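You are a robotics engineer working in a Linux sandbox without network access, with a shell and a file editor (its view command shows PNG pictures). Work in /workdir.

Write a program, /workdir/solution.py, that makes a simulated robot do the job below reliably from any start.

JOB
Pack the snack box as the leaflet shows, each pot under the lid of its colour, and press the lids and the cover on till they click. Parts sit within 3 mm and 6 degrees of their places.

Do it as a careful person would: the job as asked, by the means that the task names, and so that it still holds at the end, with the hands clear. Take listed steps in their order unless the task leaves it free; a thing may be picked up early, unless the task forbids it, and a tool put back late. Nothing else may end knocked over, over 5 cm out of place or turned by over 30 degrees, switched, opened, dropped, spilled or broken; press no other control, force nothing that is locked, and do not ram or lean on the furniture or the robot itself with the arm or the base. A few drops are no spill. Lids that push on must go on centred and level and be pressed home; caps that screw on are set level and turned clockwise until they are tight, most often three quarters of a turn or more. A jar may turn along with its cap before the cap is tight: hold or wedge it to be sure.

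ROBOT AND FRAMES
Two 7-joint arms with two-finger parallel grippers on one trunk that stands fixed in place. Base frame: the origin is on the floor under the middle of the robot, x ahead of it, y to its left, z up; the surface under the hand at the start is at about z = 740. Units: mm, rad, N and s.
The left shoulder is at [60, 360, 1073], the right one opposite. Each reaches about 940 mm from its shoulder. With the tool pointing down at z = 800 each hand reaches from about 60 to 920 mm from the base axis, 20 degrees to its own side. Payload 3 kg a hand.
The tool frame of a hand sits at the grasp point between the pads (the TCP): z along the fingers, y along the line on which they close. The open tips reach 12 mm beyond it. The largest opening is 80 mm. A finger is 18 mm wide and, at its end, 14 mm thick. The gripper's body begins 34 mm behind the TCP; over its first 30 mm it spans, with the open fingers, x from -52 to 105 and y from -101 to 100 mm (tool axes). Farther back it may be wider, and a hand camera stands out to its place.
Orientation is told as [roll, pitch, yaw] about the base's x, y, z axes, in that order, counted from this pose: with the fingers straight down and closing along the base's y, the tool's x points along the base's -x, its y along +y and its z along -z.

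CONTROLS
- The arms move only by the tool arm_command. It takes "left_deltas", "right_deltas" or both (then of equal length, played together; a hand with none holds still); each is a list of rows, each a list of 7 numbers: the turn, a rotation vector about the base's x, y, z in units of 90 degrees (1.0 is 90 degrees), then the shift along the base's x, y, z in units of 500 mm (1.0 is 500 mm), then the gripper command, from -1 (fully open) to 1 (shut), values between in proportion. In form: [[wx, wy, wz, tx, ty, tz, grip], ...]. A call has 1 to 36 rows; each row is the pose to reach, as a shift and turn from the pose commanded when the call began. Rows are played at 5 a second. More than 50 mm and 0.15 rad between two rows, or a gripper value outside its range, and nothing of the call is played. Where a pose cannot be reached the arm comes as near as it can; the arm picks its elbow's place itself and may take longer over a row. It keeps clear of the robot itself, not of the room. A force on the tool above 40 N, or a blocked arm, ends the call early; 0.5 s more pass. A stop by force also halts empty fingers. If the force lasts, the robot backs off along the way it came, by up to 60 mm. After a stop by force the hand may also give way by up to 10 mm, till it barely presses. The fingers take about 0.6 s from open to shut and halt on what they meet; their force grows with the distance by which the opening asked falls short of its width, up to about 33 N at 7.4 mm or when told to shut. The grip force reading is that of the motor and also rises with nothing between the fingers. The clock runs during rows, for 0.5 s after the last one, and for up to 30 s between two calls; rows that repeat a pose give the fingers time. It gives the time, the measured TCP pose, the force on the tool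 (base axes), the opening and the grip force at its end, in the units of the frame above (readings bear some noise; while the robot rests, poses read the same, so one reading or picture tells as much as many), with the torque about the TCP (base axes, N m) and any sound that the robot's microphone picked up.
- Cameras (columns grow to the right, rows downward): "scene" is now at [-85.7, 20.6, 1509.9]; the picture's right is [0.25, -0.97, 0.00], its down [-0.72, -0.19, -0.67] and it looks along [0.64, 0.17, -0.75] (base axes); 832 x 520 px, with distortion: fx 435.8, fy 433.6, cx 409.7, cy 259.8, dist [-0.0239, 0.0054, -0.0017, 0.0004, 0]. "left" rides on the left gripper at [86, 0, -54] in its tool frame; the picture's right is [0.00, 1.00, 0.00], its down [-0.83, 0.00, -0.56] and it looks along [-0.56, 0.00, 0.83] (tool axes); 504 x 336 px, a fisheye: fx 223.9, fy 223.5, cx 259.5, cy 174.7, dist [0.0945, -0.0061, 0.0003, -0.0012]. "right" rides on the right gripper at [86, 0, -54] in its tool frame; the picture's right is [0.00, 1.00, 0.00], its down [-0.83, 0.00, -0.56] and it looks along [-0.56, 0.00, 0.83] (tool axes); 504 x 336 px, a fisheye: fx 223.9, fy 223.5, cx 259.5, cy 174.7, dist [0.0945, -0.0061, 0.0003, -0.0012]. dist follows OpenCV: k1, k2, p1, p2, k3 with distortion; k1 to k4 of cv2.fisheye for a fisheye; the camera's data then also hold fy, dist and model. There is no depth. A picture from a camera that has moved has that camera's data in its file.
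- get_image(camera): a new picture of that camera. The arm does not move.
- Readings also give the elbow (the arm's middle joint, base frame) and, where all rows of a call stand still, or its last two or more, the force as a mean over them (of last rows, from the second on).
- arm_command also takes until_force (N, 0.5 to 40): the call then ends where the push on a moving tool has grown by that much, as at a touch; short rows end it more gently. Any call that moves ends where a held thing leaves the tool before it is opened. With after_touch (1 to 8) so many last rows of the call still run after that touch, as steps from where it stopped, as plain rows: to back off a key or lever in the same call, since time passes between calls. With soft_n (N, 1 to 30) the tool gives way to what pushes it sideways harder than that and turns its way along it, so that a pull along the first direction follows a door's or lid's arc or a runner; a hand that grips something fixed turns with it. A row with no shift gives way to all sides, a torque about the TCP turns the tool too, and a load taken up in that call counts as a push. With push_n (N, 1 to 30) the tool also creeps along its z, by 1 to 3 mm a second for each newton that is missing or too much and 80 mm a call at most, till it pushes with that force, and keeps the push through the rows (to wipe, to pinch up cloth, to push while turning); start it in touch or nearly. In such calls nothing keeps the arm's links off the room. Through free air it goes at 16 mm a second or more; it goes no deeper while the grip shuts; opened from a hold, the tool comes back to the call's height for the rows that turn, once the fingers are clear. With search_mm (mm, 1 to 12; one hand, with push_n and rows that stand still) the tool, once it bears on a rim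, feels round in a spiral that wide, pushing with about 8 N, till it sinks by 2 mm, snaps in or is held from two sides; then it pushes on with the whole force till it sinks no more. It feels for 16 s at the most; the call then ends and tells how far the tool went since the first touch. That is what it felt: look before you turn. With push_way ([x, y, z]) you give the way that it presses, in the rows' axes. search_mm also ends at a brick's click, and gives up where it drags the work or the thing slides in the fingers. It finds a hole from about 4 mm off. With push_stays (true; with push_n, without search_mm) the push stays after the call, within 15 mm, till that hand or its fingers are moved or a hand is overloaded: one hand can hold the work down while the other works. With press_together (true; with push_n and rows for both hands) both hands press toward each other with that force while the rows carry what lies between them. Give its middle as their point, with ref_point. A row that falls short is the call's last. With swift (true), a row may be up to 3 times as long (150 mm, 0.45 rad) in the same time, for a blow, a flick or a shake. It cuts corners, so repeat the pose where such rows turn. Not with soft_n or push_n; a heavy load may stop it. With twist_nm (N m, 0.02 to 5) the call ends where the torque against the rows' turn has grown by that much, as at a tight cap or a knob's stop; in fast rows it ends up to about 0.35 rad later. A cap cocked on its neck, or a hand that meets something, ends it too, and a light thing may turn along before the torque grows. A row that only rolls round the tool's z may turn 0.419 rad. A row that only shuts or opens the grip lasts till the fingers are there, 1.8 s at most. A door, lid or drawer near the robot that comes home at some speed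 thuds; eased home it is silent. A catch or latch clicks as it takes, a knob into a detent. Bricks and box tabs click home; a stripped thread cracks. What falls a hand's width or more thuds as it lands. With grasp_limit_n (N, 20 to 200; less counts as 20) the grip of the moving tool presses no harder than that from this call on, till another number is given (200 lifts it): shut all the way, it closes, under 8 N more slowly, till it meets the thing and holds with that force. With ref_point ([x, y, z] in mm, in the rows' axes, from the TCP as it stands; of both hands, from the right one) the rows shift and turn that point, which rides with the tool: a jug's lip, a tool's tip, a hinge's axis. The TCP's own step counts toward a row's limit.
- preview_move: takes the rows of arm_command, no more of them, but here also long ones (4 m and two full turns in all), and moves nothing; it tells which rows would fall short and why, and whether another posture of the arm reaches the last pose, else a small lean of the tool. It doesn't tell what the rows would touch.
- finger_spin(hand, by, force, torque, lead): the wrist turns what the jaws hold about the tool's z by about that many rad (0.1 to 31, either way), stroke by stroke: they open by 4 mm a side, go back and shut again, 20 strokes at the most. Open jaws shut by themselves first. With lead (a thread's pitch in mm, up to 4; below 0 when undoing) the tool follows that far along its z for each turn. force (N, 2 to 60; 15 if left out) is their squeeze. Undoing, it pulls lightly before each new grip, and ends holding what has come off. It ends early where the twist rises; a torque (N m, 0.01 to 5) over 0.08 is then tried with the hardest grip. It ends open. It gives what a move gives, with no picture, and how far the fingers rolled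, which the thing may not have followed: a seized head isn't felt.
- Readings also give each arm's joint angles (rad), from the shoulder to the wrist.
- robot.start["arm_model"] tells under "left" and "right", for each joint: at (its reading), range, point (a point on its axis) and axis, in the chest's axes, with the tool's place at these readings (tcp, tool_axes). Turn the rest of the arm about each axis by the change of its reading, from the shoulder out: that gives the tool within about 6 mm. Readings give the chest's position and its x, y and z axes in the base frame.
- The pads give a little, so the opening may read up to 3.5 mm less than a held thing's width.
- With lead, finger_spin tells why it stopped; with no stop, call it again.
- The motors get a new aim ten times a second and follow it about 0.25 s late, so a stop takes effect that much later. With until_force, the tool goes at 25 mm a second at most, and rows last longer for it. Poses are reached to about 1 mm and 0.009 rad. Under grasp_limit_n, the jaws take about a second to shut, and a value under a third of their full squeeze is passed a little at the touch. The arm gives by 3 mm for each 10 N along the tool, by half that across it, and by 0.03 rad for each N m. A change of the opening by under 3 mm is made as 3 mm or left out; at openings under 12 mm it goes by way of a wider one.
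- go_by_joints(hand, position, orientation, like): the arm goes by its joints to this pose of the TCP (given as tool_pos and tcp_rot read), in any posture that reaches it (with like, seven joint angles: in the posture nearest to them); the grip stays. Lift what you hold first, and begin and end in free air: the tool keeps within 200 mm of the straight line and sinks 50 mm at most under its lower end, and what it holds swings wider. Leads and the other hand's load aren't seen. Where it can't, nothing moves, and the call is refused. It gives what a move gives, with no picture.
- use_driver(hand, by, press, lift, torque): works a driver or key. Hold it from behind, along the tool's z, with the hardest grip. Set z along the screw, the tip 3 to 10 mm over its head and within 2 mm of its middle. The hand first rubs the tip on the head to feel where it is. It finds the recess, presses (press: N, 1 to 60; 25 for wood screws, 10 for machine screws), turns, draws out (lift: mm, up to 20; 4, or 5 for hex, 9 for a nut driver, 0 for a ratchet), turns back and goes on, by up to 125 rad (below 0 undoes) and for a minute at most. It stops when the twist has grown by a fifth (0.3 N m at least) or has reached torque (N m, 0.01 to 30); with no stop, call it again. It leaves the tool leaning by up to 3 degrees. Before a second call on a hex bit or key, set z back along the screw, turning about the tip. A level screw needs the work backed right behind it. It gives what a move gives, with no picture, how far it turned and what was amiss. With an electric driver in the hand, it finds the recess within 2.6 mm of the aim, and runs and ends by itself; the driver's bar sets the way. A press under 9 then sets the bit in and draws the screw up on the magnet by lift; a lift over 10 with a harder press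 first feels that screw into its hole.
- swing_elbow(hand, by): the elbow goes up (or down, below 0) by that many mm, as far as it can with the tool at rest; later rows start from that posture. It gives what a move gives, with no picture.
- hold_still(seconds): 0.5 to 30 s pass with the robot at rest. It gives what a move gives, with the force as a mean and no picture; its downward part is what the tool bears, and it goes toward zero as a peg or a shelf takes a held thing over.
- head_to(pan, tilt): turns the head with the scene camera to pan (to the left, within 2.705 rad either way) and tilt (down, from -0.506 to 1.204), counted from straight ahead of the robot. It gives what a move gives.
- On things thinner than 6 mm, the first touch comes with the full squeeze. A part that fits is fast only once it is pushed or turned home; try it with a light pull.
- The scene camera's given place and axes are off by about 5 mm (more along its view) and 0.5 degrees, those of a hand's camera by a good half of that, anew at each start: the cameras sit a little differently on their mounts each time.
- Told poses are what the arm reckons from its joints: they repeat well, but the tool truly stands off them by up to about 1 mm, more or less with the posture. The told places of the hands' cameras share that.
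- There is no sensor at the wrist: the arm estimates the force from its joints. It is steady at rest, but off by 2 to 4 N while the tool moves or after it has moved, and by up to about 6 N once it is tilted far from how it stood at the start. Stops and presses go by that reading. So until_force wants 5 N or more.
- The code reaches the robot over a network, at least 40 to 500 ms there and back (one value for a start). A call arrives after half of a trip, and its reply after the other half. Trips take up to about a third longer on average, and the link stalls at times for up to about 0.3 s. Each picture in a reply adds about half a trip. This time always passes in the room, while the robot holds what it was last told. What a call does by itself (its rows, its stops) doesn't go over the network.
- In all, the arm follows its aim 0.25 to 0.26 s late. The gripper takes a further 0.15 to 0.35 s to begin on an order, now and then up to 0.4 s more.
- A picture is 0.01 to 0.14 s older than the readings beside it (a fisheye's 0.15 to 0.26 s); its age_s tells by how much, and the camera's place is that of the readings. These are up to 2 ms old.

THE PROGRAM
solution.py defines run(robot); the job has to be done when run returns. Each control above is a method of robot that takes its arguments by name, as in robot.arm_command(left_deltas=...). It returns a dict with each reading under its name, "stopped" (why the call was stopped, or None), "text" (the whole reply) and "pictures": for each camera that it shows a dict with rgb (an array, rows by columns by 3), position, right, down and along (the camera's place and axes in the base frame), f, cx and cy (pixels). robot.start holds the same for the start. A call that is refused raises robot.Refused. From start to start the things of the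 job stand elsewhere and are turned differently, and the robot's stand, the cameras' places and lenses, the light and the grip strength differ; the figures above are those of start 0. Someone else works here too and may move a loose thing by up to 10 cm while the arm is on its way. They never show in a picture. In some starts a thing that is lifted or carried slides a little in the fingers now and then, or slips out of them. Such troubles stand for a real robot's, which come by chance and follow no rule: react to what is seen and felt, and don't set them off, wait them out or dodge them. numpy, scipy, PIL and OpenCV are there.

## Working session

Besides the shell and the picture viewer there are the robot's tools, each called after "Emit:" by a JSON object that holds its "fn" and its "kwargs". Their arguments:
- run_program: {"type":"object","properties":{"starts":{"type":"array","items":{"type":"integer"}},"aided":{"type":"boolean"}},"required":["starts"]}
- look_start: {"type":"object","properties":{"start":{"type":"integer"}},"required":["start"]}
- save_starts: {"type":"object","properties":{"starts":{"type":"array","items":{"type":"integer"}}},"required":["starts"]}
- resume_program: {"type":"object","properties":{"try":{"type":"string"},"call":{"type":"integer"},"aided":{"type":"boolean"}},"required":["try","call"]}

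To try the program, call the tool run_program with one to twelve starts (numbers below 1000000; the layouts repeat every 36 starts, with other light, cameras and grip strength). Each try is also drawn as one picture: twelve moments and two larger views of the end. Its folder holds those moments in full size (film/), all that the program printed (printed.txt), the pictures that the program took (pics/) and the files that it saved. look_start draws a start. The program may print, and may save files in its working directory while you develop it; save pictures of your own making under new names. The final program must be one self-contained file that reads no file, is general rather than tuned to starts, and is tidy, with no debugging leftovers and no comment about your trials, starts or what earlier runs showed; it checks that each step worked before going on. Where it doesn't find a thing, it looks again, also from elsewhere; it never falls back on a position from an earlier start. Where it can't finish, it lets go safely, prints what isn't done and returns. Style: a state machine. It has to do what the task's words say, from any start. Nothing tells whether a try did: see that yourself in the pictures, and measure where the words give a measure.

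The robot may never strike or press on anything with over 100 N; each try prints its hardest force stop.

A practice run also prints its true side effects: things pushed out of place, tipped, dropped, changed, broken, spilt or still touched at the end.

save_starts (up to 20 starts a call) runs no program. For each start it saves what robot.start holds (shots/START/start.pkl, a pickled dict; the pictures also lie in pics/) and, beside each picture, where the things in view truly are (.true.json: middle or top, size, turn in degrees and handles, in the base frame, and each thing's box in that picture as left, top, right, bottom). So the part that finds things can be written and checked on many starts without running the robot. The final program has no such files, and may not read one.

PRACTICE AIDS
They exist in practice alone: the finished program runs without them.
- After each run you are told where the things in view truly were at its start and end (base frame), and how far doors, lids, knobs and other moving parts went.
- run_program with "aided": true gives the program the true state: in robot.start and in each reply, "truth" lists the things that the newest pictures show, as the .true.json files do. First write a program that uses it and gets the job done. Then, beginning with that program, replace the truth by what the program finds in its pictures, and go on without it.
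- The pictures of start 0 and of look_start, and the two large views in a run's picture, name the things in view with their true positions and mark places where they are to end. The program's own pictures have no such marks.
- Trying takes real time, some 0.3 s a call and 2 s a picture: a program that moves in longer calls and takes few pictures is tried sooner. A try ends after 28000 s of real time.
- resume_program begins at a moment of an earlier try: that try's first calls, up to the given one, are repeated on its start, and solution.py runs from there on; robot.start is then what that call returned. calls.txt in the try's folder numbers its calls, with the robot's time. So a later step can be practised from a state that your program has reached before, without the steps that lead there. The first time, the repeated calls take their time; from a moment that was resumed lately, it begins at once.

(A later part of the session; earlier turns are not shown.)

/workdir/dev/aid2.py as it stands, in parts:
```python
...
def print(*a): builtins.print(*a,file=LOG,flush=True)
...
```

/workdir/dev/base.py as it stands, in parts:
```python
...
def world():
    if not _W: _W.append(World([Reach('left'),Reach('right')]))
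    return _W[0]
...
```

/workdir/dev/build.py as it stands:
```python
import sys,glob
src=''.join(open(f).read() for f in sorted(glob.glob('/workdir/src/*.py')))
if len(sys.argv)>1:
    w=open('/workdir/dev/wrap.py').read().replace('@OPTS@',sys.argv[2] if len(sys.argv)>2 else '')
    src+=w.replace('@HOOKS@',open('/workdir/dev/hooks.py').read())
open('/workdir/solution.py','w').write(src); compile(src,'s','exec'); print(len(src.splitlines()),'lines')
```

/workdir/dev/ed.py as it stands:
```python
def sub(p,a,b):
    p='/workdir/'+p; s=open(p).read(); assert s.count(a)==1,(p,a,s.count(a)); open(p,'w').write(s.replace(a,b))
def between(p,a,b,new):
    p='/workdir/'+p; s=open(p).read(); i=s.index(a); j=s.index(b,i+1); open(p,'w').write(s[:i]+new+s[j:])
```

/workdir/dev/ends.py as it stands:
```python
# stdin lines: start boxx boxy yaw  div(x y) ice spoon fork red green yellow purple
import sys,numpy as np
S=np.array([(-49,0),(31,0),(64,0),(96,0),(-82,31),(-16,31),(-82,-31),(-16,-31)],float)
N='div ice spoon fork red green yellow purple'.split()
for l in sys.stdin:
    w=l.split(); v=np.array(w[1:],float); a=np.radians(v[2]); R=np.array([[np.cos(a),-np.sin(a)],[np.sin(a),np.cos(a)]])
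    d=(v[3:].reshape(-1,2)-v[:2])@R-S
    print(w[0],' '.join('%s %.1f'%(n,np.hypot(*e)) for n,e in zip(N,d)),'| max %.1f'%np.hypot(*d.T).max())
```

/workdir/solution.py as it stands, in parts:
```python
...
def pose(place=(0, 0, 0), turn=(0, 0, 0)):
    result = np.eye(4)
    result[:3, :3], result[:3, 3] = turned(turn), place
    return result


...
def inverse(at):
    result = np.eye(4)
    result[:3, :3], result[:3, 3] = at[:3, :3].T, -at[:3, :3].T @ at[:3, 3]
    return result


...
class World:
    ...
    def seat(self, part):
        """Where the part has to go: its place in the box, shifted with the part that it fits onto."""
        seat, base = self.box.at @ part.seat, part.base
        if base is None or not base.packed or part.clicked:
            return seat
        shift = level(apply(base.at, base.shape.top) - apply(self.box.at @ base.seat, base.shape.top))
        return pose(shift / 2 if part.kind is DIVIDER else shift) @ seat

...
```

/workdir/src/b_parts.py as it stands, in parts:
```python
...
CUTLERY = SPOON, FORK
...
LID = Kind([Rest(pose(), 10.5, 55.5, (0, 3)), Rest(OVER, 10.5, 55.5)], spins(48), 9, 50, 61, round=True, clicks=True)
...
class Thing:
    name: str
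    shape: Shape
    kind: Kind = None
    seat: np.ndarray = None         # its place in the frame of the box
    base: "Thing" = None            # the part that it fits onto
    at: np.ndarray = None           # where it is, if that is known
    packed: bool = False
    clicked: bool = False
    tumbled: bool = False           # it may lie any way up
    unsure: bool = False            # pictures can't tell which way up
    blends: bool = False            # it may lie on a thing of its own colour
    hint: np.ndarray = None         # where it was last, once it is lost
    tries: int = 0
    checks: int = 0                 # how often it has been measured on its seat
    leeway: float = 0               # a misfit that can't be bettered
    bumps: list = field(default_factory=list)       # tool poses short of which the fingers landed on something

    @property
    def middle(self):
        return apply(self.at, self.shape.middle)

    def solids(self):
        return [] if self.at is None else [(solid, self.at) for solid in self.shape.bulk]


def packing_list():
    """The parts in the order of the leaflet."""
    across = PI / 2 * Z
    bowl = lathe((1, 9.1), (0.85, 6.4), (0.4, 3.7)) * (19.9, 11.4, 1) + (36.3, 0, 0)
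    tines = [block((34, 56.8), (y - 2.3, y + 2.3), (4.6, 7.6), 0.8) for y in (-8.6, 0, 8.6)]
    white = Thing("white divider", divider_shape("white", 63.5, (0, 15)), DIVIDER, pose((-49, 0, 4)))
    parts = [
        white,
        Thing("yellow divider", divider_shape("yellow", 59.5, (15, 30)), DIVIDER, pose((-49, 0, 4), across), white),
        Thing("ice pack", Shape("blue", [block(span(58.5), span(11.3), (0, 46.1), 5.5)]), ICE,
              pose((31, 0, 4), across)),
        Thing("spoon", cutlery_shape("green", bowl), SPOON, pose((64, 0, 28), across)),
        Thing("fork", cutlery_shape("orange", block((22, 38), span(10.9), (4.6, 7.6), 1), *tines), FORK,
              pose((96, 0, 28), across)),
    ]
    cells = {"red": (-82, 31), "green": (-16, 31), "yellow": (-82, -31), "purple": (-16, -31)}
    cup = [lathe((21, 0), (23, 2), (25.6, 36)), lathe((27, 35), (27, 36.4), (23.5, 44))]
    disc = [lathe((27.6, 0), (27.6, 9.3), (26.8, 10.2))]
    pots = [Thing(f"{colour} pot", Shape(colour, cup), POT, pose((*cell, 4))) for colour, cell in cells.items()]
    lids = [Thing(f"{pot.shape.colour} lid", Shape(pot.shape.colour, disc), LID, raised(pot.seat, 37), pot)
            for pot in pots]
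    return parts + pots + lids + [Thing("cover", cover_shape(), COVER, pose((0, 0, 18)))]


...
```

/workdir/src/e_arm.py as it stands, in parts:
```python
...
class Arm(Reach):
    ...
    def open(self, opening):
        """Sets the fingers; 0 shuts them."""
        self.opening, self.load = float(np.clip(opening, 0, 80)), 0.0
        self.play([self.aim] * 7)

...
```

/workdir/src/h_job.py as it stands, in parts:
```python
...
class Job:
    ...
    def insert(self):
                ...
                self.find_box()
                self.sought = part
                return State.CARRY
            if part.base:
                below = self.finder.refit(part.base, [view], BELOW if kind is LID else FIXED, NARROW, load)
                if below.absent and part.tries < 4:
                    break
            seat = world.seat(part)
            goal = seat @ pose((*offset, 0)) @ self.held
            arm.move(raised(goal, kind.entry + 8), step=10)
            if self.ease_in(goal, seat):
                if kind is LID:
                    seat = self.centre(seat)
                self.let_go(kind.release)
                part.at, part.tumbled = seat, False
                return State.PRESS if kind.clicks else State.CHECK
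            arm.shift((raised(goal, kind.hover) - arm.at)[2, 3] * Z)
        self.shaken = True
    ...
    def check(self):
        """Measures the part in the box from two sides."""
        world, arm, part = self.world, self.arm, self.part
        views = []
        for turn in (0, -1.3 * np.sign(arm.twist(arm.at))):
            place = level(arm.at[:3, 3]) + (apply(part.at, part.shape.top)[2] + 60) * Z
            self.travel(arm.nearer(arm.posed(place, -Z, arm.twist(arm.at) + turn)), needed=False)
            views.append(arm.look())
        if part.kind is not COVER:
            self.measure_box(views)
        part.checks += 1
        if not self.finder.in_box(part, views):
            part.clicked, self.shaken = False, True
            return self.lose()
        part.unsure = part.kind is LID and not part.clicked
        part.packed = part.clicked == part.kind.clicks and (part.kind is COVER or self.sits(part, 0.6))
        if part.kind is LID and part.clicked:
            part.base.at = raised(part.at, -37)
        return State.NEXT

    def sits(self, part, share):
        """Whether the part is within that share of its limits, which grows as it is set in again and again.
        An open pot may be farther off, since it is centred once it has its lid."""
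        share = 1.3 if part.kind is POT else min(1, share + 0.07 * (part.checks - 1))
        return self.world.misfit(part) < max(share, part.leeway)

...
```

Emit:
{"fn": "run_program", "kwargs": {"starts": [122,123,124,125,126,127,128,129,130,131]}}

```text
start 122: the program ran to its end; ended at 1305 s after 518 calls; force stops 0; side effects: none; picture: runs/035_start122/film.png
truly, at the start (base frame, mm): teal snack box middle [468.0, -35.0, 757.0], turned -170.0 degrees; white divider middle [652.0, -125.0, 759.0], turned -68.0 degrees; yellow divider middle [693.0, -109.0, 759.0], turned -68.0 degrees; ice pack middle [735.0, 108.0, 763.0], turned 80.0 degrees; green toddler spoon middle [826.0, 223.0, 746.0], turned -12.0 degrees; orange toddler fork middle [791.0, 365.0, 746.0], turned -178.0 degrees; red snack pot middle [562.0, -187.0, 762.0], turned 70.0 degrees; green snack pot middle [689.0, 17.0, 762.0], turned 119.0 degrees; yellow snack pot middle [784.0, -43.0, 762.0], turned -153.0 degrees; purple snack pot middle [719.0, -474.0, 762.0], turned -136.0 degrees; red pot lid middle [812.0, -141.0, 745.0], turned -99.0 degrees; green pot lid middle [716.0, -267.0, 745.0], turned 85.0 degrees; yellow pot lid middle [828.0, -390.0, 745.0], turned -65.0 degrees; purple pot lid middle [699.0, -350.0, 745.0], turned 173.0 degrees; snack box cover middle [522.0, 160.0, 776.0], turned 12.0 degrees
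truly, at the end (base frame, mm): teal snack box middle [471.0, -35.0, 757.0], turned -170.0 degrees; white divider middle [519.0, -27.0, 759.0], turned -170.0 degrees; yellow divider middle [519.0, -27.0, 759.0], turned -80.0 degrees; ice pack middle [440.0, -41.0, 767.0], turned 10.0 degrees; green toddler spoon middle [407.0, -46.0, 774.0], turned -170.0 degrees; orange toddler fork middle [376.0, -52.0, 774.0], turned -170.0 degrees; red snack pot middle [557.0, -50.0, 766.0], turned 72.0 degrees; green snack pot middle [491.0, -64.0, 766.0], turned 58.0 degrees; yellow snack pot middle [546.0, 10.0, 766.0], turned -114.0 degrees; purple snack pot middle [483.0, 0.0, 766.0], turned 78.0 degrees; red pot lid middle [557.0, -50.0, 786.0], turned -66.0 degrees; green pot lid middle [491.0, -64.0, 786.0], turned -175.0 degrees; yellow pot lid middle [546.0, 10.0, 786.0], turned -48.0 degrees; purple pot lid middle [483.0, 0.0, 786.0], turned 174.0 degrees; snack box cover middle [471.0, -35.0, 795.0], turned -170.0 degrees
The box is packed and closed.

start 123: the program ran to its end; ended at 889 s after 421 calls; force stops 0; side effects: none; picture: runs/035_start123/film.png
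truly, at the start (base frame, mm): teal snack box middle [477.0, 80.0, 757.0], turned 6.0 degrees; white divider middle [692.0, 226.0, 759.0], turned -112.0 degrees; yellow divider middle [733.0, 210.0, 759.0], turned -112.0 degrees; ice pack middle [717.0, 325.0, 763.0], turned -97.0 degrees; green toddler spoon middle [808.0, 472.0, 746.0], turned 128.0 degrees; orange toddler fork middle [671.0, 439.0, 746.0], turned -143.0 degrees; red snack pot middle [696.0, -264.0, 762.0], turned 150.0 degrees; green snack pot middle [473.0, -66.0, 762.0], turned 97.0 degrees; yellow snack pot middle [678.0, -35.0, 762.0], turned 78.0 degrees; purple snack pot middle [388.0, -197.0, 762.0], turned -16.0 degrees; red pot lid middle [682.0, 65.0, 745.0], turned -119.0 degrees; green pot lid middle [541.0, -216.0, 745.0], turned 60.0 degrees; yellow pot lid middle [760.0, -373.0, 745.0], turned -1.0 degrees; purple pot lid middle [711.0, -168.0, 745.0], turned -123.0 degrees; snack box cover middle [503.0, 426.0, 776.0], turned 70.0 degrees; small drainer middle [713.0, 218.0, 746.0], turned -112.0 degrees
truly, at the end (base frame, mm): teal snack box middle [475.0, 80.0, 757.0], turned 6.0 degrees; white divider middle [426.0, 75.0, 759.0], turned 6.0 degrees; yellow divider middle [426.0, 75.0, 759.0], turned -84.0 degrees; ice pack middle [506.0, 82.0, 767.0], turned -174.0 degrees; green toddler spoon middle [539.0, 85.0, 774.0], turned 6.0 degrees; orange toddler fork middle [570.0, 91.0, 774.0], turned 6.0 degrees; red snack pot middle [390.0, 102.0, 766.0], turned -168.0 degrees; green snack pot middle [455.0, 109.0, 766.0], turned 162.0 degrees; yellow snack pot middle [395.0, 42.0, 766.0], turned 91.0 degrees; purple snack pot middle [462.0, 49.0, 766.0], turned -48.0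 degrees; red pot lid middle [390.0, 102.0, 786.0], turned -174.0 degrees; green pot lid middle [455.0, 109.0, 786.0], turned 148.0 degrees; yellow pot lid middle [395.0, 42.0, 786.0], turned 13.0 degrees; purple pot lid middle [462.0, 49.0, 786.0], turned -140.0 degrees; snack box cover middle [475.0, 80.0, 795.0], turned -174.0 degrees
The box is packed and closed.

start 124: the program ran to its end; ended at 818 s after 387 calls; force stops 0; side effects: none; picture: runs/035_start124/film.png
truly, at the start (base frame, mm): teal snack box middle [446.0, 47.0, 757.0], turned -42.0 degrees; white divider middle [709.0, 140.0, 759.0], turned -64.0 degrees; yellow divider middle [748.0, 160.0, 759.0], turned -64.0 degrees; ice pack middle [674.0, 331.0, 763.0], turned 66.0 degrees; green toddler spoon middle [678.0, 512.0, 746.0], turned 6.0 degrees; orange toddler fork middle [795.0, 446.0, 746.0], turned 179.0 degrees; red snack pot middle [669.0, -12.0, 762.0], turned 137.0 degrees; green snack pot middle [350.0, -150.0, 762.0], turned -1.0 degrees; yellow snack pot middle [413.0, -254.0, 762.0], turned -53.0 degrees; purple snack pot middle [751.0, -221.0, 762.0], turned -86.0 degrees; red pot lid middle [727.0, -337.0, 745.0], turned 113.0 degrees; green pot lid middle [554.0, -211.0, 745.0], turned -29.0 degrees; yellow pot lid middle [723.0, -129.0, 745.0], turned 151.0 degrees; purple pot lid middle [604.0, -310.0, 745.0], turned -163.0 degrees; snack box cover middle [522.0, 403.0, 776.0], turned -92.0 degrees; small drainer middle [728.0, 150.0, 746.0], turned -64.0 degrees
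truly, at the end (base frame, mm): teal snack box middle [446.0, 49.0, 757.0], turned -42.0 degrees; white divider middle [410.0, 82.0, 759.0], turned -42.0 degrees; yellow divider middle [410.0, 82.0, 759.0], turned -132.0 degrees; ice pack middle [468.0, 28.0, 767.0], turned -42.0 degrees; green toddler spoon middle [493.0, 7.0, 774.0], turned -42.0 degrees; orange toddler fork middle [518.0, -14.0, 774.0], turned -42.0 degrees; red snack pot middle [405.0, 129.0, 766.0], turned 110.0 degrees; green snack pot middle [455.0, 82.0, 766.0], turned 16.0 degrees; yellow snack pot middle [365.0, 82.0, 766.0], turned -35.0 degrees; purple snack pot middle [414.0, 37.0, 766.0], turned 38.0 degrees; red pot lid middle [405.0, 129.0, 786.0], turned 154.0 degrees; green pot lid middle [455.0, 82.0, 786.0], turned 10.0 degrees; yellow pot lid middle [365.0, 82.0, 786.0], turned 169.0 degrees; purple pot lid middle [414.0, 37.0, 786.0], turned -39.0 degrees; snack box cover middle [446.0, 49.0, 795.0], turned -42.0 degrees
The box is packed and closed.

start 125: the program ran to its end; ended at 985 s after 453 calls; force stops 1, the hardest at 40 N; side effects: none; picture: runs/035_start125/film.png
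truly, at the start (base frame, mm): teal snack box middle [459.0, 129.0, 757.0], turned -153.0 degrees; white divider middle [691.0, 37.0, 759.0], turned -69.0 degrees; yellow divider middle [732.0, 53.0, 759.0], turned -69.0 degrees; ice pack middle [923.0, 385.0, 763.0], turned -118.0 degrees; green toddler spoon middle [673.0, 310.0, 746.0], turned -10.0 degrees; orange toddler fork middle [888.0, 507.0, 746.0], turned 64.0 degrees; red snack pot middle [648.0, -285.0, 762.0], turned -64.0 degrees; green snack pot middle [456.0, -213.0, 762.0], turned 70.0 degrees; yellow snack pot middle [742.0, 161.0, 762.0], turned -172.0 degrees; purple snack pot middle [572.0, -163.0, 762.0], turned -79.0 degrees; red pot lid middle [904.0, -261.0, 745.0], turned 52.0 degrees; green pot lid middle [567.0, -36.0, 745.0], turned 159.0 degrees; yellow pot lid middle [414.0, -104.0, 745.0], turned 7.0 degrees; purple pot lid middle [696.0, -143.0, 745.0], turned 140.0 degrees; snack box cover middle [494.0, 413.0, 776.0], turned -61.0 degrees; small drainer middle [711.0, 45.0, 746.0], turned -69.0 degrees
truly, at the end (base frame, mm): teal snack box middle [462.0, 131.0, 757.0], turned -153.0 degrees; white divider middle [506.0, 153.0, 759.0], turned -153.0 degrees; yellow divider middle [505.0, 153.0, 759.0], turned -63.0 degrees; ice pack middle [433.0, 116.0, 767.0], turned -153.0 degrees; green toddler spoon middle [405.0, 103.0, 774.0], turned -153.0 degrees; orange toddler fork middle [376.0, 88.0, 774.0], turned -153.0 degrees; red snack pot middle [548.0, 140.0, 766.0], turned -16.0 degrees; green snack pot middle [490.0, 112.0, 766.0], turned 67.0 degrees; yellow snack pot middle [521.0, 195.0, 766.0], turned -154.0 degrees; purple snack pot middle [461.0, 165.0, 766.0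], turned 23.0 degrees; red pot lid middle [548.0, 140.0, 786.0], turned 79.0 degrees; green pot lid middle [490.0, 112.0, 786.0], turned -129.0 degrees; yellow pot lid middle [521.0, 195.0, 786.0], turned 11.0 degrees; purple pot lid middle [461.0, 165.0, 786.0], turned 138.0 degrees; snack box cover middle [462.0, 131.0, 795.0], turned -153.0 degrees
The box is packed and closed.

start 126: the program ran to its end; ended at 877 s after 420 calls; force stops 0; side effects: none; picture: runs/035_start126/film.png
truly, at the start (base frame, mm): teal snack box middle [607.0, 204.0, 757.0], turned -94.0 degrees; white divider middle [739.0, 201.0, 759.0], turned -84.0 degrees; yellow divider middle [783.0, 205.0, 759.0], turned -84.0 degrees; ice pack middle [803.0, 484.0, 763.0], turned -111.0 degrees; green toddler spoon middle [764.0, 348.0, 746.0], turned -67.0 degrees; orange toddler fork middle [734.0, 609.0, 746.0], turned 33.0 degrees; red snack pot middle [513.0, -5.0, 762.0], turned -106.0 degrees; green snack pot middle [458.0, 79.0, 762.0], turned 112.0 degrees; yellow snack pot middle [463.0, 205.0, 762.0], turned -67.0 degrees; purple snack pot middle [696.0, 10.0, 762.0], turned -127.0 degrees; red pot lid middle [696.0, -139.0, 745.0], turned 13.0 degrees; green pot lid middle [787.0, 39.0, 745.0], turned -116.0 degrees; yellow pot lid middle [790.0, -178.0, 745.0], turned 12.0 degrees; purple pot lid middle [428.0, -118.0, 745.0], turned 27.0 degrees; snack box cover middle [494.0, 459.0, 776.0], turned -16.0 degrees; small drainer middle [761.0, 203.0, 746.0], turned -84.0 degrees
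truly, at the end (base frame, mm): teal snack box middle [607.0, 203.0, 757.0], turned -94.0 degrees; white divider middle [610.0, 252.0, 759.0], turned -94.0 degrees; yellow divider middle [611.0, 252.0, 759.0], turned 176.0 degrees; ice pack middle [606.0, 172.0, 767.0], turned -94.0 degrees; green toddler spoon middle [603.0, 140.0, 774.0], turned -94.0 degrees; orange toddler fork middle [601.0, 107.0, 774.0], turned -94.0 degrees; red snack pot middle [644.0, 282.0, 766.0], turned -57.0 degrees; green snack pot middle [637.0, 217.0, 766.0], turned 129.0 degrees; yellow snack pot middle [582.0, 287.0, 766.0], turned -33.0 degrees; purple snack pot middle [576.0, 220.0, 766.0], turned -107.0 degrees; red pot lid middle [644.0, 282.0, 786.0], turned 39.0 degrees; green pot lid middle [637.0, 217.0, 786.0], turned 152.0 degrees; yellow pot lid middle [582.0, 287.0, 786.0], turned 45.0 degrees; purple pot lid middle [576.0, 220.0, 786.0], turned 68.0 degrees; snack box cover middle [607.0, 203.0, 795.0], turned -94.0 degrees
The box is packed and closed.

start 127: the program ran to its end; ended at 1047 s after 538 calls; force stops 0; side effects: none; picture: runs/035_start127/film.png
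truly, at the start (base frame, mm): teal snack box middle [534.0, 47.0, 757.0], turned 124.0 degrees; white divider middle [743.0, 20.0, 759.0], turned -78.0 degrees; yellow divider middle [786.0, 30.0, 759.0], turned -78.0 degrees; ice pack middle [743.0, 195.0, 763.0], turned 109.0 degrees; green toddler spoon middle [652.0, 327.0, 746.0], turned -3.0 degrees; orange toddler fork middle [862.0, 434.0, 746.0], turned -63.0 degrees; red snack pot middle [429.0, -237.0, 762.0], turned 71.0 degrees; green snack pot middle [456.0, -151.0, 762.0], turned 71.0 degrees; yellow snack pot middle [615.0, -244.0, 762.0], turned 131.0 degrees; purple snack pot middle [717.0, -201.0, 762.0], turned -27.0 degrees; red pot lid middle [629.0, -430.0, 745.0], turned 132.0 degrees; green pot lid middle [726.0, -111.0, 745.0], turned 106.0 degrees; yellow pot lid middle [591.0, -147.0, 745.0], turned 34.0 degrees; purple pot lid middle [623.0, -334.0, 745.0], turned 1.0 degrees; snack box cover middle [462.0, 376.0, 776.0], turned -57.0 degrees; small drainer middle [764.0, 25.0, 746.0], turned -78.0 degrees
truly, at the end (base frame, mm): teal snack box middle [533.0, 48.0, 757.0], turned 124.0 degrees; white divider middle [560.0, 7.0, 759.0], turned -56.0 degrees; yellow divider middle [560.0, 7.0, 759.0], turned -146.0 degrees; ice pack middle [515.0, 73.0, 767.0], turned -56.0 degrees; green toddler spoon middle [498.0, 101.0, 774.0], turned 124.0 degrees; orange toddler fork middle [477.0, 126.0, 774.0], turned 124.0 degrees; red snack pot middle [553.0, -36.0, 766.0], turned 89.0 degrees; green snack pot middle [517.0, 18.0, 766.0], turned 86.0 degrees; yellow snack pot middle [604.0, -1.0, 766.0], turned 158.0 degrees; purple snack pot middle [567.0, 53.0, 766.0], turned -114.0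 degrees; red pot lid middle [553.0, -36.0, 786.0], turned 174.0 degrees; green pot lid middle [517.0, 18.0, 786.0], turned 123.0 degrees; yellow pot lid middle [604.0, -1.0, 786.0], turned 46.0 degrees; purple pot lid middle [567.0, 53.0, 786.0], turned 117.0 degrees; snack box cover middle [533.0, 48.0, 795.0], turned -56.0 degrees
The box is packed and closed.

start 128: the program ran to its end; ended at 1069 s after 455 calls; force stops 0; side effects: none; picture: runs/035_start128/film.png
truly, at the start (base frame, mm): teal snack box middle [511.0, 184.0, 757.0], turned 170.0 degrees; white divider middle [685.0, 203.0, 759.0], turned -72.0 degrees; yellow divider middle [727.0, 217.0, 759.0], turned -72.0 degrees; ice pack middle [702.0, 365.0, 763.0], turned 5.0 degrees; green toddler spoon middle [705.0, 567.0, 746.0], turned 10.0 degrees; orange toddler fork middle [806.0, 534.0, 746.0], turned -129.0 degrees; red snack pot middle [429.0, 15.0, 762.0], turned 34.0 degrees; green snack pot middle [468.0, -113.0, 762.0], turned -1.0 degrees; yellow snack pot middle [546.0, -4.0, 762.0], turned -9.0 degrees; purple snack pot middle [622.0, -243.0, 762.0], turned -178.0 degrees; red pot lid middle [855.0, -221.0, 745.0], turned -100.0 degrees; green pot lid middle [762.0, 63.0, 745.0], turned 174.0 degrees; yellow pot lid middle [672.0, -73.0, 745.0], turned 74.0 degrees; purple pot lid middle [737.0, -169.0, 745.0], turned 74.0 degrees; snack box cover middle [528.0, 488.0, 776.0], turned -19.0 degrees; small drainer middle [706.0, 210.0, 746.0], turned -72.0 degrees
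truly, at the end (base frame, mm): teal snack box middle [516.0, 185.0, 757.0], turned 170.0 degrees; white divider middle [564.0, 177.0, 759.0], turned -10.0 degrees; yellow divider middle [564.0, 177.0, 759.0], turned -100.0 degrees; ice pack middle [486.0, 191.0, 767.0], turned -10.0 degrees; green toddler spoon middle [454.0, 196.0, 774.0], turned 170.0 degrees; orange toddler fork middle [422.0, 202.0, 774.0], turned 170.0 degrees; red snack pot middle [593.0, 141.0, 766.0], turned 54.0 degrees; green snack pot middle [527.0, 152.0, 766.0], turned 57.0 degrees; yellow snack pot middle [603.0, 202.0, 766.0], turned 12.0 degrees; purple snack pot middle [537.0, 213.0, 766.0], turned -104.0 degrees; red pot lid middle [593.0, 141.0, 786.0], turned -103.0 degrees; green pot lid middle [527.0, 152.0, 786.0], turned -151.0 degrees; yellow pot lid middle [603.0, 202.0, 786.0], turned 95.0 degrees; purple pot lid middle [537.0, 213.0, 786.0], turned -18.0 degrees; snack box cover middle [516.0, 185.0, 795.0], turned -10.0 degrees
The box is packed and closed.

start 129: the program ran to its end; ended at 971 s after 401 calls; force stops 0; side effects: none; picture: runs/035_start129/film.png
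truly, at the start (base frame, mm): teal snack box middle [652.0, 0.0, 757.0], turned -89.0 degrees; white divider middle [782.0, 62.0, 759.0], turned -106.0 degrees; yellow divider middle [824.0, 50.0, 759.0], turned -106.0 degrees; ice pack middle [481.0, 72.0, 763.0], turned -16.0 degrees; green toddler spoon middle [740.0, 429.0, 746.0], turned -8.0 degrees; orange toddler fork middle [802.0, 236.0, 746.0], turned -157.0 degrees; red snack pot middle [824.0, -60.0, 762.0], turned -72.0 degrees; green snack pot middle [611.0, -272.0, 762.0], turned -92.0 degrees; yellow snack pot middle [934.0, -222.0, 762.0], turned -96.0 degrees; purple snack pot middle [427.0, -63.0, 762.0], turned -109.0 degrees; red pot lid middle [718.0, -410.0, 745.0], turned 19.0 degrees; green pot lid middle [783.0, -150.0, 745.0], turned -100.0 degrees; yellow pot lid middle [520.0, -58.0, 745.0], turned -73.0 degrees; purple pot lid middle [529.0, -406.0, 745.0], turned 78.0 degrees; snack box cover middle [605.0, 292.0, 776.0], turned 75.0 degrees; small drainer middle [803.0, 56.0, 746.0], turned -106.0 degrees
truly, at the end (base frame, mm): teal snack box middle [652.0, 0.0, 757.0], turned -89.0 degrees; white divider middle [651.0, 48.0, 759.0], turned -89.0 degrees; yellow divider middle [651.0, 48.0, 759.0], turned 2.0 degrees; ice pack middle [654.0, -31.0, 767.0], turned 91.0 degrees; green toddler spoon middle [652.0, -64.0, 774.0], turned -89.0 degrees; orange toddler fork middle [656.0, -97.0, 774.0], turned -88.0 degrees; red snack pot middle [681.0, 81.0, 766.0], turned -55.0 degrees; green snack pot middle [682.0, 16.0, 766.0], turned -68.0 degrees; yellow snack pot middle [619.0, 81.0, 766.0], turned -110.0 degrees; purple snack pot middle [619.0, 14.0, 766.0], turned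 -63.0 degrees; red pot lid middle [681.0, 81.0, 786.0], turned 29.0 degrees; green pot lid middle [682.0, 16.0, 786.0], turned -107.0 degrees; yellow pot lid middle [619.0, 81.0, 786.0], turned -101.0 degrees; purple pot lid middle [619.0, 14.0, 786.0], turned 170.0 degrees; snack box cover middle [652.0, 0.0, 795.0], turned 92.0 degrees
The box is packed and closed.

start 130: the program ran to its end; ended at 804 s after 373 calls; force stops 0; side effects: none; picture: runs/035_start130/film.png
truly, at the start (base frame, mm): teal snack box middle [448.0, 168.0, 757.0], turned 81.0 degrees; white divider middle [631.0, 270.0, 759.0], turned -76.0 degrees; yellow divider middle [674.0, 280.0, 759.0], turned -76.0 degrees; ice pack middle [702.0, 416.0, 763.0], turned 175.0 degrees; green toddler spoon middle [811.0, 419.0, 746.0], turned 1.0 degrees; orange toddler fork middle [769.0, 555.0, 746.0], turned -141.0 degrees; red snack pot middle [519.0, -25.0, 762.0], turned -4.0 degrees; green snack pot middle [522.0, -158.0, 762.0], turned 29.0 degrees; yellow snack pot middle [611.0, -31.0, 762.0], turned 92.0 degrees; purple snack pot middle [839.0, -186.0, 762.0], turned 110.0 degrees; red pot lid middle [754.0, 97.0, 745.0], turned 160.0 degrees; green pot lid middle [628.0, 77.0, 745.0], turned -139.0 degrees; yellow pot lid middle [743.0, -76.0, 745.0], turned -5.0 degrees; purple pot lid middle [579.0, -262.0, 745.0], turned -116.0 degrees; snack box cover middle [483.0, 483.0, 776.0], turned 94.0 degrees; small drainer middle [652.0, 275.0, 746.0], turned -76.0 degrees
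truly, at the end (base frame, mm): teal snack box middle [447.0, 166.0, 757.0], turned 81.0 degrees; white divider middle [440.0, 117.0, 759.0], turned -99.0 degrees; yellow divider middle [440.0, 118.0, 759.0], turned -9.0 degrees; ice pack middle [452.0, 197.0, 767.0], turned -99.0 degrees; green toddler spoon middle [459.0, 229.0, 774.0], turned 81.0 degrees; orange toddler fork middle [461.0, 262.0, 774.0], turned 81.0 degrees; red snack pot middle [403.0, 90.0, 766.0], turned 54.0 degrees; green snack pot middle [415.0, 156.0, 766.0], turned 72.0 degrees; yellow snack pot middle [464.0, 81.0, 766.0], turned 158.0 degrees; purple snack pot middle [476.0, 146.0, 766.0], turned -154.0 degrees; red pot lid middle [403.0, 90.0, 786.0], turned 171.0 degrees; green pot lid middle [415.0, 156.0, 786.0], turned 159.0 degrees; yellow pot lid middle [464.0, 81.0, 786.0], turned 53.0 degrees; purple pot lid middle [476.0, 146.0, 786.0], turned -50.0 degrees; snack box cover middle [447.0, 166.0, 795.0], turned 81.0 degrees; small drainer middle [652.0, 275.0, 746.0], turned -76.0 degrees
The box is packed and closed.

start 131: the program ran to its end; ended at 859 s after 421 calls; force stops 0; side effects: none; picture: runs/035_start131/film.png
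truly, at the start (base frame, mm): teal snack box middle [579.0, 119.0, 757.0], turned 91.0 degrees; white divider middle [740.0, 113.0, 759.0], turned -126.0 degrees; yellow divider middle [775.0, 88.0, 759.0], turned -126.0 degrees; ice pack middle [741.0, 252.0, 763.0], turned 131.0 degrees; green toddler spoon middle [683.0, 379.0, 746.0], turned 14.0 degrees; orange toddler fork middle [908.0, 424.0, 746.0], turned -119.0 degrees; red snack pot middle [520.0, -74.0, 762.0], turned -107.0 degrees; green snack pot middle [664.0, -141.0, 762.0], turned -180.0 degrees; yellow snack pot middle [434.0, 30.0, 762.0], turned 79.0 degrees; purple snack pot middle [805.0, -332.0, 762.0], turned -36.0 degrees; red pot lid middle [777.0, -193.0, 745.0], turned 103.0 degrees; green pot lid middle [743.0, -31.0, 745.0], turned 32.0 degrees; yellow pot lid middle [714.0, -276.0, 745.0], turned -19.0 degrees; purple pot lid middle [545.0, -303.0, 745.0], turned 123.0 degrees; snack box cover middle [568.0, 430.0, 776.0], turned -91.0 degrees; small drainer middle [758.0, 100.0, 746.0], turned -126.0 degrees
truly, at the end (base frame, mm): teal snack box middle [580.0, 117.0, 757.0], turned 90.0 degrees; white divider middle [581.0, 68.0, 759.0], turned -90.0 degrees; yellow divider middle [581.0, 68.0, 759.0], turned 0.0 degrees; ice pack middle [581.0, 148.0, 767.0], turned -90.0 degrees; green toddler spoon middle [581.0, 181.0, 774.0], turned 90.0 degrees; orange toddler fork middle [580.0, 214.0, 774.0], turned 91.0 degrees; red snack pot middle [550.0, 37.0, 766.0], turned -107.0 degrees; green snack pot middle [548.0, 102.0, 766.0], turned -164.0 degrees; yellow snack pot middle [612.0, 36.0, 766.0], turned 111.0 degrees; purple snack pot middle [612.0, 101.0, 766.0],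 turned -30.0 degrees; red pot lid middle [550.0, 37.0, 786.0], turned 175.0 degrees; green pot lid middle [548.0, 102.0, 786.0], turned 17.0 degrees; yellow pot lid middle [612.0, 36.0, 786.0], turned 55.0 degrees; purple pot lid middle [612.0, 101.0, 786.0], turned -158.0 degrees; snack box cover middle [580.0, 117.0, 795.0], turned -90.0 degrees
The box is packed and closed.
```

```bash
cd /workdir; python3 dev/ends.py <<'EOF'
122 471 -35 -170 519 -27 440 -41 407 -46 376 -52 557 -50 491 -64 546 10 483 0
123 475 80 6 426 75 506 82 539 85 570 91 390 102 455 109 395 42 462 49
124 446 49 -42 410 82 468 28 493 7 518 -14 405 129 455 82 365 82 414 37
125 462 131 -153 506 153 433 116 405 103 376 88 548 140 490 112 521 195 461 165
126 607 203 -94 610 252 606 172 603 140 601 107 644 282 637 217 582 287 576 220
127 533 48 124 560 7 515 73 498 101 477 126 553 -36 517 18 604 -1 567 53
128 516 185 170 564 177 486 191 454 196 422 202 593 141 527 152 603 202 537 213
129 652 0 -89 651 48 654 -31 652 -64 656 -97 681 81 682 16 619 81 619 14
130 447 166 81 440 117 452 197 459 229 461 262 403 90 415 156 464 81 476 146
131 580 117 90 581 68 581 148 581 181 580 214 550 37 548 102 612 36 612 101
EOF
python3 dev/sum.py 035 | cut -c1-330
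```

```text
122 div 0.6 ice 0.8 spoon 1.0 fork 0.6 red 1.3 green 1.7 yellow 0.4 purple 2.3 | max 2.3
123 div 0.3 ice 1.3 spoon 1.7 fork 1.1 red 0.3 green 0.9 yellow 2.2 purple 1.5 | max 2.2
124 div 0.5 ice 1.1 spoon 1.0 fork 1.4 red 2.2 green 0.8 yellow 1.4 purple 0.7 | max 2.2
125 div 0.4 ice 1.7 spoon 1.1 fork 0.7 red 1.3 green 1.4 yellow 0.8 purple 1.5 | max 1.7
126 div 0.4 ice 1.2 spoon 1.0 fork 0.7 red 0.7 green 2.1 yellow 0.2 purple 1.6 | max 2.1
127 div 0.6 ice 1.0 spoon 0.8 fork 2.8 red 1.3 green 1.0 yellow 1.7 purple 1.1 | max 2.8
128 div 0.6 ice 0.8 spoon 1.0 fork 0.6 red 1.8 green 0.7 yellow 1.1 purple 0.3 | max 1.8
129 div 1.0 ice 1.5 spoon 1.1 fork 2.5 red 1.6 green 0.9 yellow 0.7 purple 2.3 | max 2.5
130 div 0.9 ice 0.4 spoon 2.0 fork 1.6 red 0.6 green 1.5 yellow 1.2 purple 1.1 | max 2.0
131 div 1.0 ice 1.0 spoon 1.0 fork 1.0 red 2.2 green 1.4 yellow 1.4 purple 1.0 | max 2.2
035_start122 
  yd: PAr 0 ins sta -0 fin loc+ unw loc+ see PAr 0 ins -0 -0 0.06 
  spo: PAl -0 ins 1 BAD 0.64 
  rp: PAr 0 SLIP rec fin loc+ loc+ see PAr 0 ins 0 0.69 
  gp: PAl 0 fin loc+ PAl -0 ins 1 0.57 
  pp: PAr unw 0 SLIP rec fin loc+ loc+ see PAr 0 han sta unw -0 fin loc+ PAr -0 ins 1 0.43 
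  rl: PAr -0 ins 2 pre 2 snap@22.3 unw BAD 0.65 PArlean1 -0 nud 1 0.60 
  Non: fin real 1064 cpu 47
035_start123 
  yd: PAl 0 ins 29 13 -1 -1 0.41 
  yp: PAr 0 ins 0 1.19 
  gl: PAr 0 ins 2 pre 3 snap@23.2 unw BAD 0.91 PAllean1 -0 nud 0 BAD 1.01 PAllean1 0 nud 0 0.29 
  Non: fin real 788 cpu 29
035_start124 
  rl: PAr 0 ins 2 pre 3 snap@11.9 BAD 0.73 PAl 0 nud 0 0.24 
  pl: PAr 0 ins 2 pre 3 snap@19.0 BAD 0.70 PAl unw 0 nud 0 0.36 
  Non: fin real 743 cpu 29
035_start125 
  yd: PAl 0 ins 30 20 14 -0 -0 0.22 
  spo: PAl -0 ins -0 STOP#138(the force on the tool pa) 0.44 
  for: STllean41 -0 fin loc+ STllean41 -0 sta 2 fin loc+ PAl 0 ins -0 0.32 
  rl: STrlean41 0 sta 0 fin unw loc+ PAr 0 ins 2 pre 2 snap@15.5 BAD 0.73 PAl 0 nud 0 0.26 
  Non: fin real 844 cpu 34
035_start126 
  yd: PAl -0 ins 29 14 -0 -0 0.11 
  gp: PAl -0 fin loc+ PAl -0 ins 1 1.05 
  gl: PAl -0 ins 6 pre 2 snap@17.6 BAD 0.83 PAl -0 nud 0 0.56 
  Non: fin real 950 cpu 36
035_start127 
  yd: PAllean15 0 ins sta 0 fin loc+ loc+ see PAr 0 ins 14 -1 -1 0.21 
  for: PAl -0 ins 5 BAD 0.84 PAl 0 ins 2 BAD 1.11 PAl 1 ins 0 0.73 
  gp: PAr 0 SLIP rec fin loc+ loc+ see PAr -0 ins 1 0.45 
  pp: PAr -0 SLIP rec fin loc+ loc+ see PAr -0 han sta -0 fin loc+ PAr -0 ins 0 0.73 
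  gl: PAr fin loc+ STrlean15 0 sta -1 fin loc+ PAr 0 ins 3 pre 3 snap@13.9 0.30 
  Non: fin real 921 cpu 46
035_start128 
  yd: PAl -0 ins 32 16 1 1 0.10 
  gl: PAl 0 SLIP rec fin loc+ loc+ see FEl fee 1 PAl 0 ins 2 pre 2 snap@18.2 0.21 
  pl: PAr 1 SLIP rec fin loc+ loc+ see unw FEr fee 1 PAl 0 ins 2 pre 2 snap@20.6 0.18 
  Non: fin real 907 cpu 37
035_start129 
  yd: PAllean11 0 ins 30 20 0 0 0.09 
  Non: fin real 830 cpu 31
035_start130 
  yd: PAl 0 ins 30 14 -1 -1 0.15 
  rl: PAl 0 fin loc+ PAl 0 ins 3 pre 3 snap@14.6 0.22 
  Non: fin real 707 cpu 26
035_start131 
  yd: PAl 0 ins sta -0 fin loc+ loc+ see PAr 0 ins 14 -0 -1 0.23 
  for: STllean15 0 sta 2 fin loc+ PAl -0 ins -0 0.16 
  rl: PAr -0 fin loc+ PAr 0 ins 2 pre 3 snap@12.1 0.31 
  Non: fin real 754 cpu 30
```

```bash
cd /workdir; for r in 035_start127 035_start129; do awk '/^(INSERT|CHECK|GRASP|INSPECT) fork/{p=1} /^(PLAN|NEXT|APPROACH|CARRY)/{p=0} p' runs/$r/log.txt | grep -v '^    #\|fit box' | cut -c1-100 | awk '/^CHECK/{c=1;print;next} /^(INSERT|GRASP)/{c=0} c&&/fit fork/{next} {print}'; grep 'INSPECT fork ' runs/$r/log.txt | tail -1; done; python3 - <<'EOF'
import glob,re,collections,numpy as np
S=collections.defaultdict(list)
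for f in sorted(glob.glob('/workdir/runs/02[5-9]*/log.txt')+glob.glob('/workdir/runs/03*/log.txt')):
    for l in open(f):
        m=re.match(r'  RESULT (.*) (True|False) misfit (\S+) seen \[(.*?)\] true \[(.*?)\] yaw (\S+) tilt (\S+)',l)
        if m and abs(float(m.group(5).split()[2]))<2.5: S[m.group(1).split()[-1]].append([float(x) for x in m.group(4).split()[:2]+m.group(5).split()[:2]])
for k,v in S.items():
    v=np.array(v); v=v[np.abs(v).max(1)<6]; print(k,len(v),'seen',v[:,:2].mean(0).round(2),v[:,:2].std(0).round(2),'true',v[:,2:].mean(0).round(2),v[:,2:].std(0).round(2),'seen-true',(v[:,:2]-v[:,2:]).mean(0).round(2),(v[:,:2]-v[:,2:]).std(0).round(2))
EOF
```

```text
GRASP fork left #157 t313
  LOW -0.0
   fit fork v[56] s0.96 n72 moved [-0.5 0.0 0.0]  
INSERT fork left #165 t330
   fit fork v[57] s0.92 n103 moved [0.2 -0.2 0.3]  
   fit fork v[57] s0.93 n114 moved [1.0 0.4 1.4]  
   fit fork v[57] s0.98 n115 moved [0.4 -0.0 1.2]  
  LOW 4.6
CHECK fork left #170 t339
  RESULT fork False misfit 0.84 seen [2.4 0.7 0.0] 
GRASP fork left #176 t348
  LOW 0.1
   fit fork v[61] s0.92 n74 moved [0.7 0.1 0.1]  
INSERT fork left #183 t360
   fit fork v[62] s0.84 n148 moved [-0.1 -0.4 0.2]  
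   fit fork v[62] s1.00 n150 moved [0.5 -0.0 1.2]  
   fit fork v[62] s1.00 n153 moved [0.7 0.1 1.4]  
  LOW 1.5
CHECK fork left #188 t369
  RESULT fork False misfit 1.11 seen [3.4 -0.2 0.0] 
GRASP fork left #194 t378
  LOW 0.6
   fit fork v[66] s0.97 n73 moved [0.9 0.5 0.0]  
INSERT fork left #201 t389
   fit fork v[67] s0.98 n150 moved [0.9 0.3 -0.0]  
   fit fork v[67] s0.97 n149 moved [0.8 0.2 -0.2]  
   fit fork v[67] s0.99 n151 moved [1.4 0.6 0.4]  
  LOW 0.3
CHECK fork left #206 t399
  RESULT fork True misfit 0.73 seen [2.2 0.1 0.0] 
  INSPECT fork True misfit 0.56 
GRASP fork left #126 t313
  LOW -0.0
   fit fork v[44] s0.96 n94 moved [0.2 0.3 -0.0]  
INSERT fork left #133 t332
   fit fork v[45] s0.95 n153 moved [0.0 0.1 -0.0]  
   fit fork v[45] s0.96 n152 moved [0.1 0.1 -0.1]  
   fit fork v[45] s0.90 n155 moved [-0.8 0.1 0.5]  
  LOW 0.3
CHECK fork left #138 t344
  RESULT fork True misfit 0.47 seen [1.4 -0.2 -0.0] 
  INSPECT fork True misfit 0.59 
divider 43 seen [0.   0.06] [0.18 0.31] true [-0.01  0.04] [0.48 0.47] seen-true [0.01 0.01] [0.52 0.47]
pack 21 seen [0.03 0.13] [0.73 0.38] true [0.1  0.19] [0.98 0.54] seen-true [-0.07 -0.05] [0.52 0.46]
spoon 22 seen [ 0.18 -0.7 ] [0.89 0.34] true [ 0.19 -0.48] [1.26 0.45] seen-true [-0.01 -0.21] [0.68 0.58]
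fork 25 seen [0.7  0.09] [1.02 0.35] true [ 1.09 -0.14] [1.1  0.53] seen-true [-0.39  0.23] [0.53 0.55]
pot 69 seen [0.04 0.24] [1.15 1.08] true [-0.13  0.21] [1.25 1.15] seen-true [0.16 0.03] [0.83 0.6 ]
lid 81 seen [-0.13  0.23] [1.31 0.92] true [-0.21  0.23] [1.36 1.09] seen-true [0.08 0.  ] [0.58 0.55]
cover 14 seen [0.18 0.26] [0.34 0.78] true [0. 0.] [0. 0.] seen-true [0.18 0.26] [0.34 0.78]
```

```bash
cd /workdir; grep -B6 -A4 '#138 ' runs/035_start125/log.txt | cut -c1-170; grep -c 'passed\|tool pa' runs/03[0-5]*/log.txt | grep -v ':0'
```

```text
   fit spoon v[45] s1.00 n129 moved [-0.1 0.0 0.4]  
   fit spoon v[45] s1.00 n131 moved [-0.5 0.7 1.0]  
   fit box v[45] s0.95 n198 moved [-0.6 -0.6 0.3]  
    #136 l 5 d [-0.5 -0.4 -23.8] -> [393.9 114.6 799.2] F [0.8 1.8 1.2] w 13.2 J [0.6 0.2 0.1]  
    #137 l 17 d [-0.1 -0.1 -23.1] -> [393.7 113.9 782.7] F [1.3 2.1 1.3] w 13.2 J [0.6 0.3 0.1] STOP row 13 the force on the tool changed b 
  LOW -0.1
    #138 l 7 d [0.0 0.0 0.0] -> [393.6 113.8 783.1] F [1.4 2.8 0.9] w 17.1 J [0.6 0.3 0.1] STOP row 1  the force on the tool passed it {'stops so far': '1, the hardest at
    #139 l 7 d [0.0 0.0 40.0] -> [393.7 114.5 822.9] F [1.1 2.7 -0.4] w 17.4 J [0.5 0.2 0.1]  {'stops so far': '1, the hardest at 40 N'}
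CHECK spoon left #139 t306
    #140 l 5 d [0.1 0.5 17.3] -> [393.8 114.4 840.1] F [2.2 1.1 0.0] w 17.4 J [0.5 0.1 0.1]  {'stops so far': '1, the hardest at 40 N'}
    #142 l 15 d [0.1 -0.1 0.1] -> [393.9 114.1 840.2] F [1.5 1.7 1.6] w 17.4 J [0.4 0.1 0.2]  {'stops so far': '1, the hardest at 40 N'}
runs/034_start6/log.txt:1
runs/035_start125/log.txt:1
```

```bash
cd /workdir; python3 - <<'EOF'
exec(open('/workdir/dev/ed.py').read())
sub('src/b_parts.py','''              pose((96, 0, 28), across)),''','''              pose((96, -0.4, 28), across)),''')
sub('src/b_parts.py','''    leeway: float = 0 ''','''    trim: float = 0                 # how far along its x it is aimed, after it came to lie off the other way
    leeway: float = 0 ''')
sub('src/h_job.py','''            goal = seat @ pose((*offset, 0)) @ self.held
''','''            goal = seat @ pose(np.append(offset, 0) + part.trim * X) @ self.held
''')
sub('src/h_job.py','''        if part.kind is LID and part.clicked:
''','''        if part.kind in CUTLERY:
            part.trim -= 0.5 * np.clip((inverse(world.seat(part)) @ part.at)[0, 3], -3, 3)
        if part.kind is LID and part.clicked:
''')
sub('src/h_job.py','share + 0.07 * (part.checks - 1)','share + 0.05 * (part.checks - 1)')
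EOF
python3 dev/build.py; cp solution.py dev/solution_036.py; awk 'length>120{print FILENAME":"FNR": "length}' solution.py; grep -n 'open(\|import \|print(' solution.py | grep -v '\.open(\|def open'; grep -n -i '#.*\(start\|trial\|run \|earlier\|debug\|todo\)' solution.py; python3 - <<'EOF'
import ast,re,collections
s=open('/workdir/solution.py').read(); t=ast.parse(s)
names=collections.Counter(re.findall(r'[A-Za-z_][A-Za-z_0-9]*',s))
defs=[n.name for n in ast.walk(t) if isinstance(n,(ast.FunctionDef,ast.ClassDef))]+[x.id for n in t.body if isinstance(n,ast.Assign) for tg in n.targets for x in ast.walk(tg) if isinstance(x,ast.Name)]
print('used once:',[d for d in defs if names[d]==1])
for f in ast.walk(t):
    if isinstance(f,ast.FunctionDef):
        st={n.id for n in ast.walk(f) if isinstance(n,ast.Name) and isinstance(n.ctx,ast.Store)}|{a.arg for a in f.args.args}
        ld={n.id for n in ast.walk(f) if isinstance(n,ast.Name) and isinstance(n.ctx,ast.Load)}
        u=st-ld-{'_','self'}
        if u: print('unused in',f.name,u)
EOF
```

```text
1978 lines
7:import copy
8:import itertools
9:from dataclasses import dataclass, field, replace
10:from enum import Enum
12:import cv2
13:import numpy as np
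14:from scipy.spatial import ConvexHull
15:from scipy.spatial.transform import Rotation
1485:                print("Giving up:", reason)
1972:            print("The hand couldn't be parked.")
1974:        print("Not in place: " + ", ".join(left) if left else "The box is packed and closed.")
used once: ['survey', 'plan', 'approach', 'drag', 'stage', 'handover', 'nudge', 'insert', 'inspect', 'recover']
```

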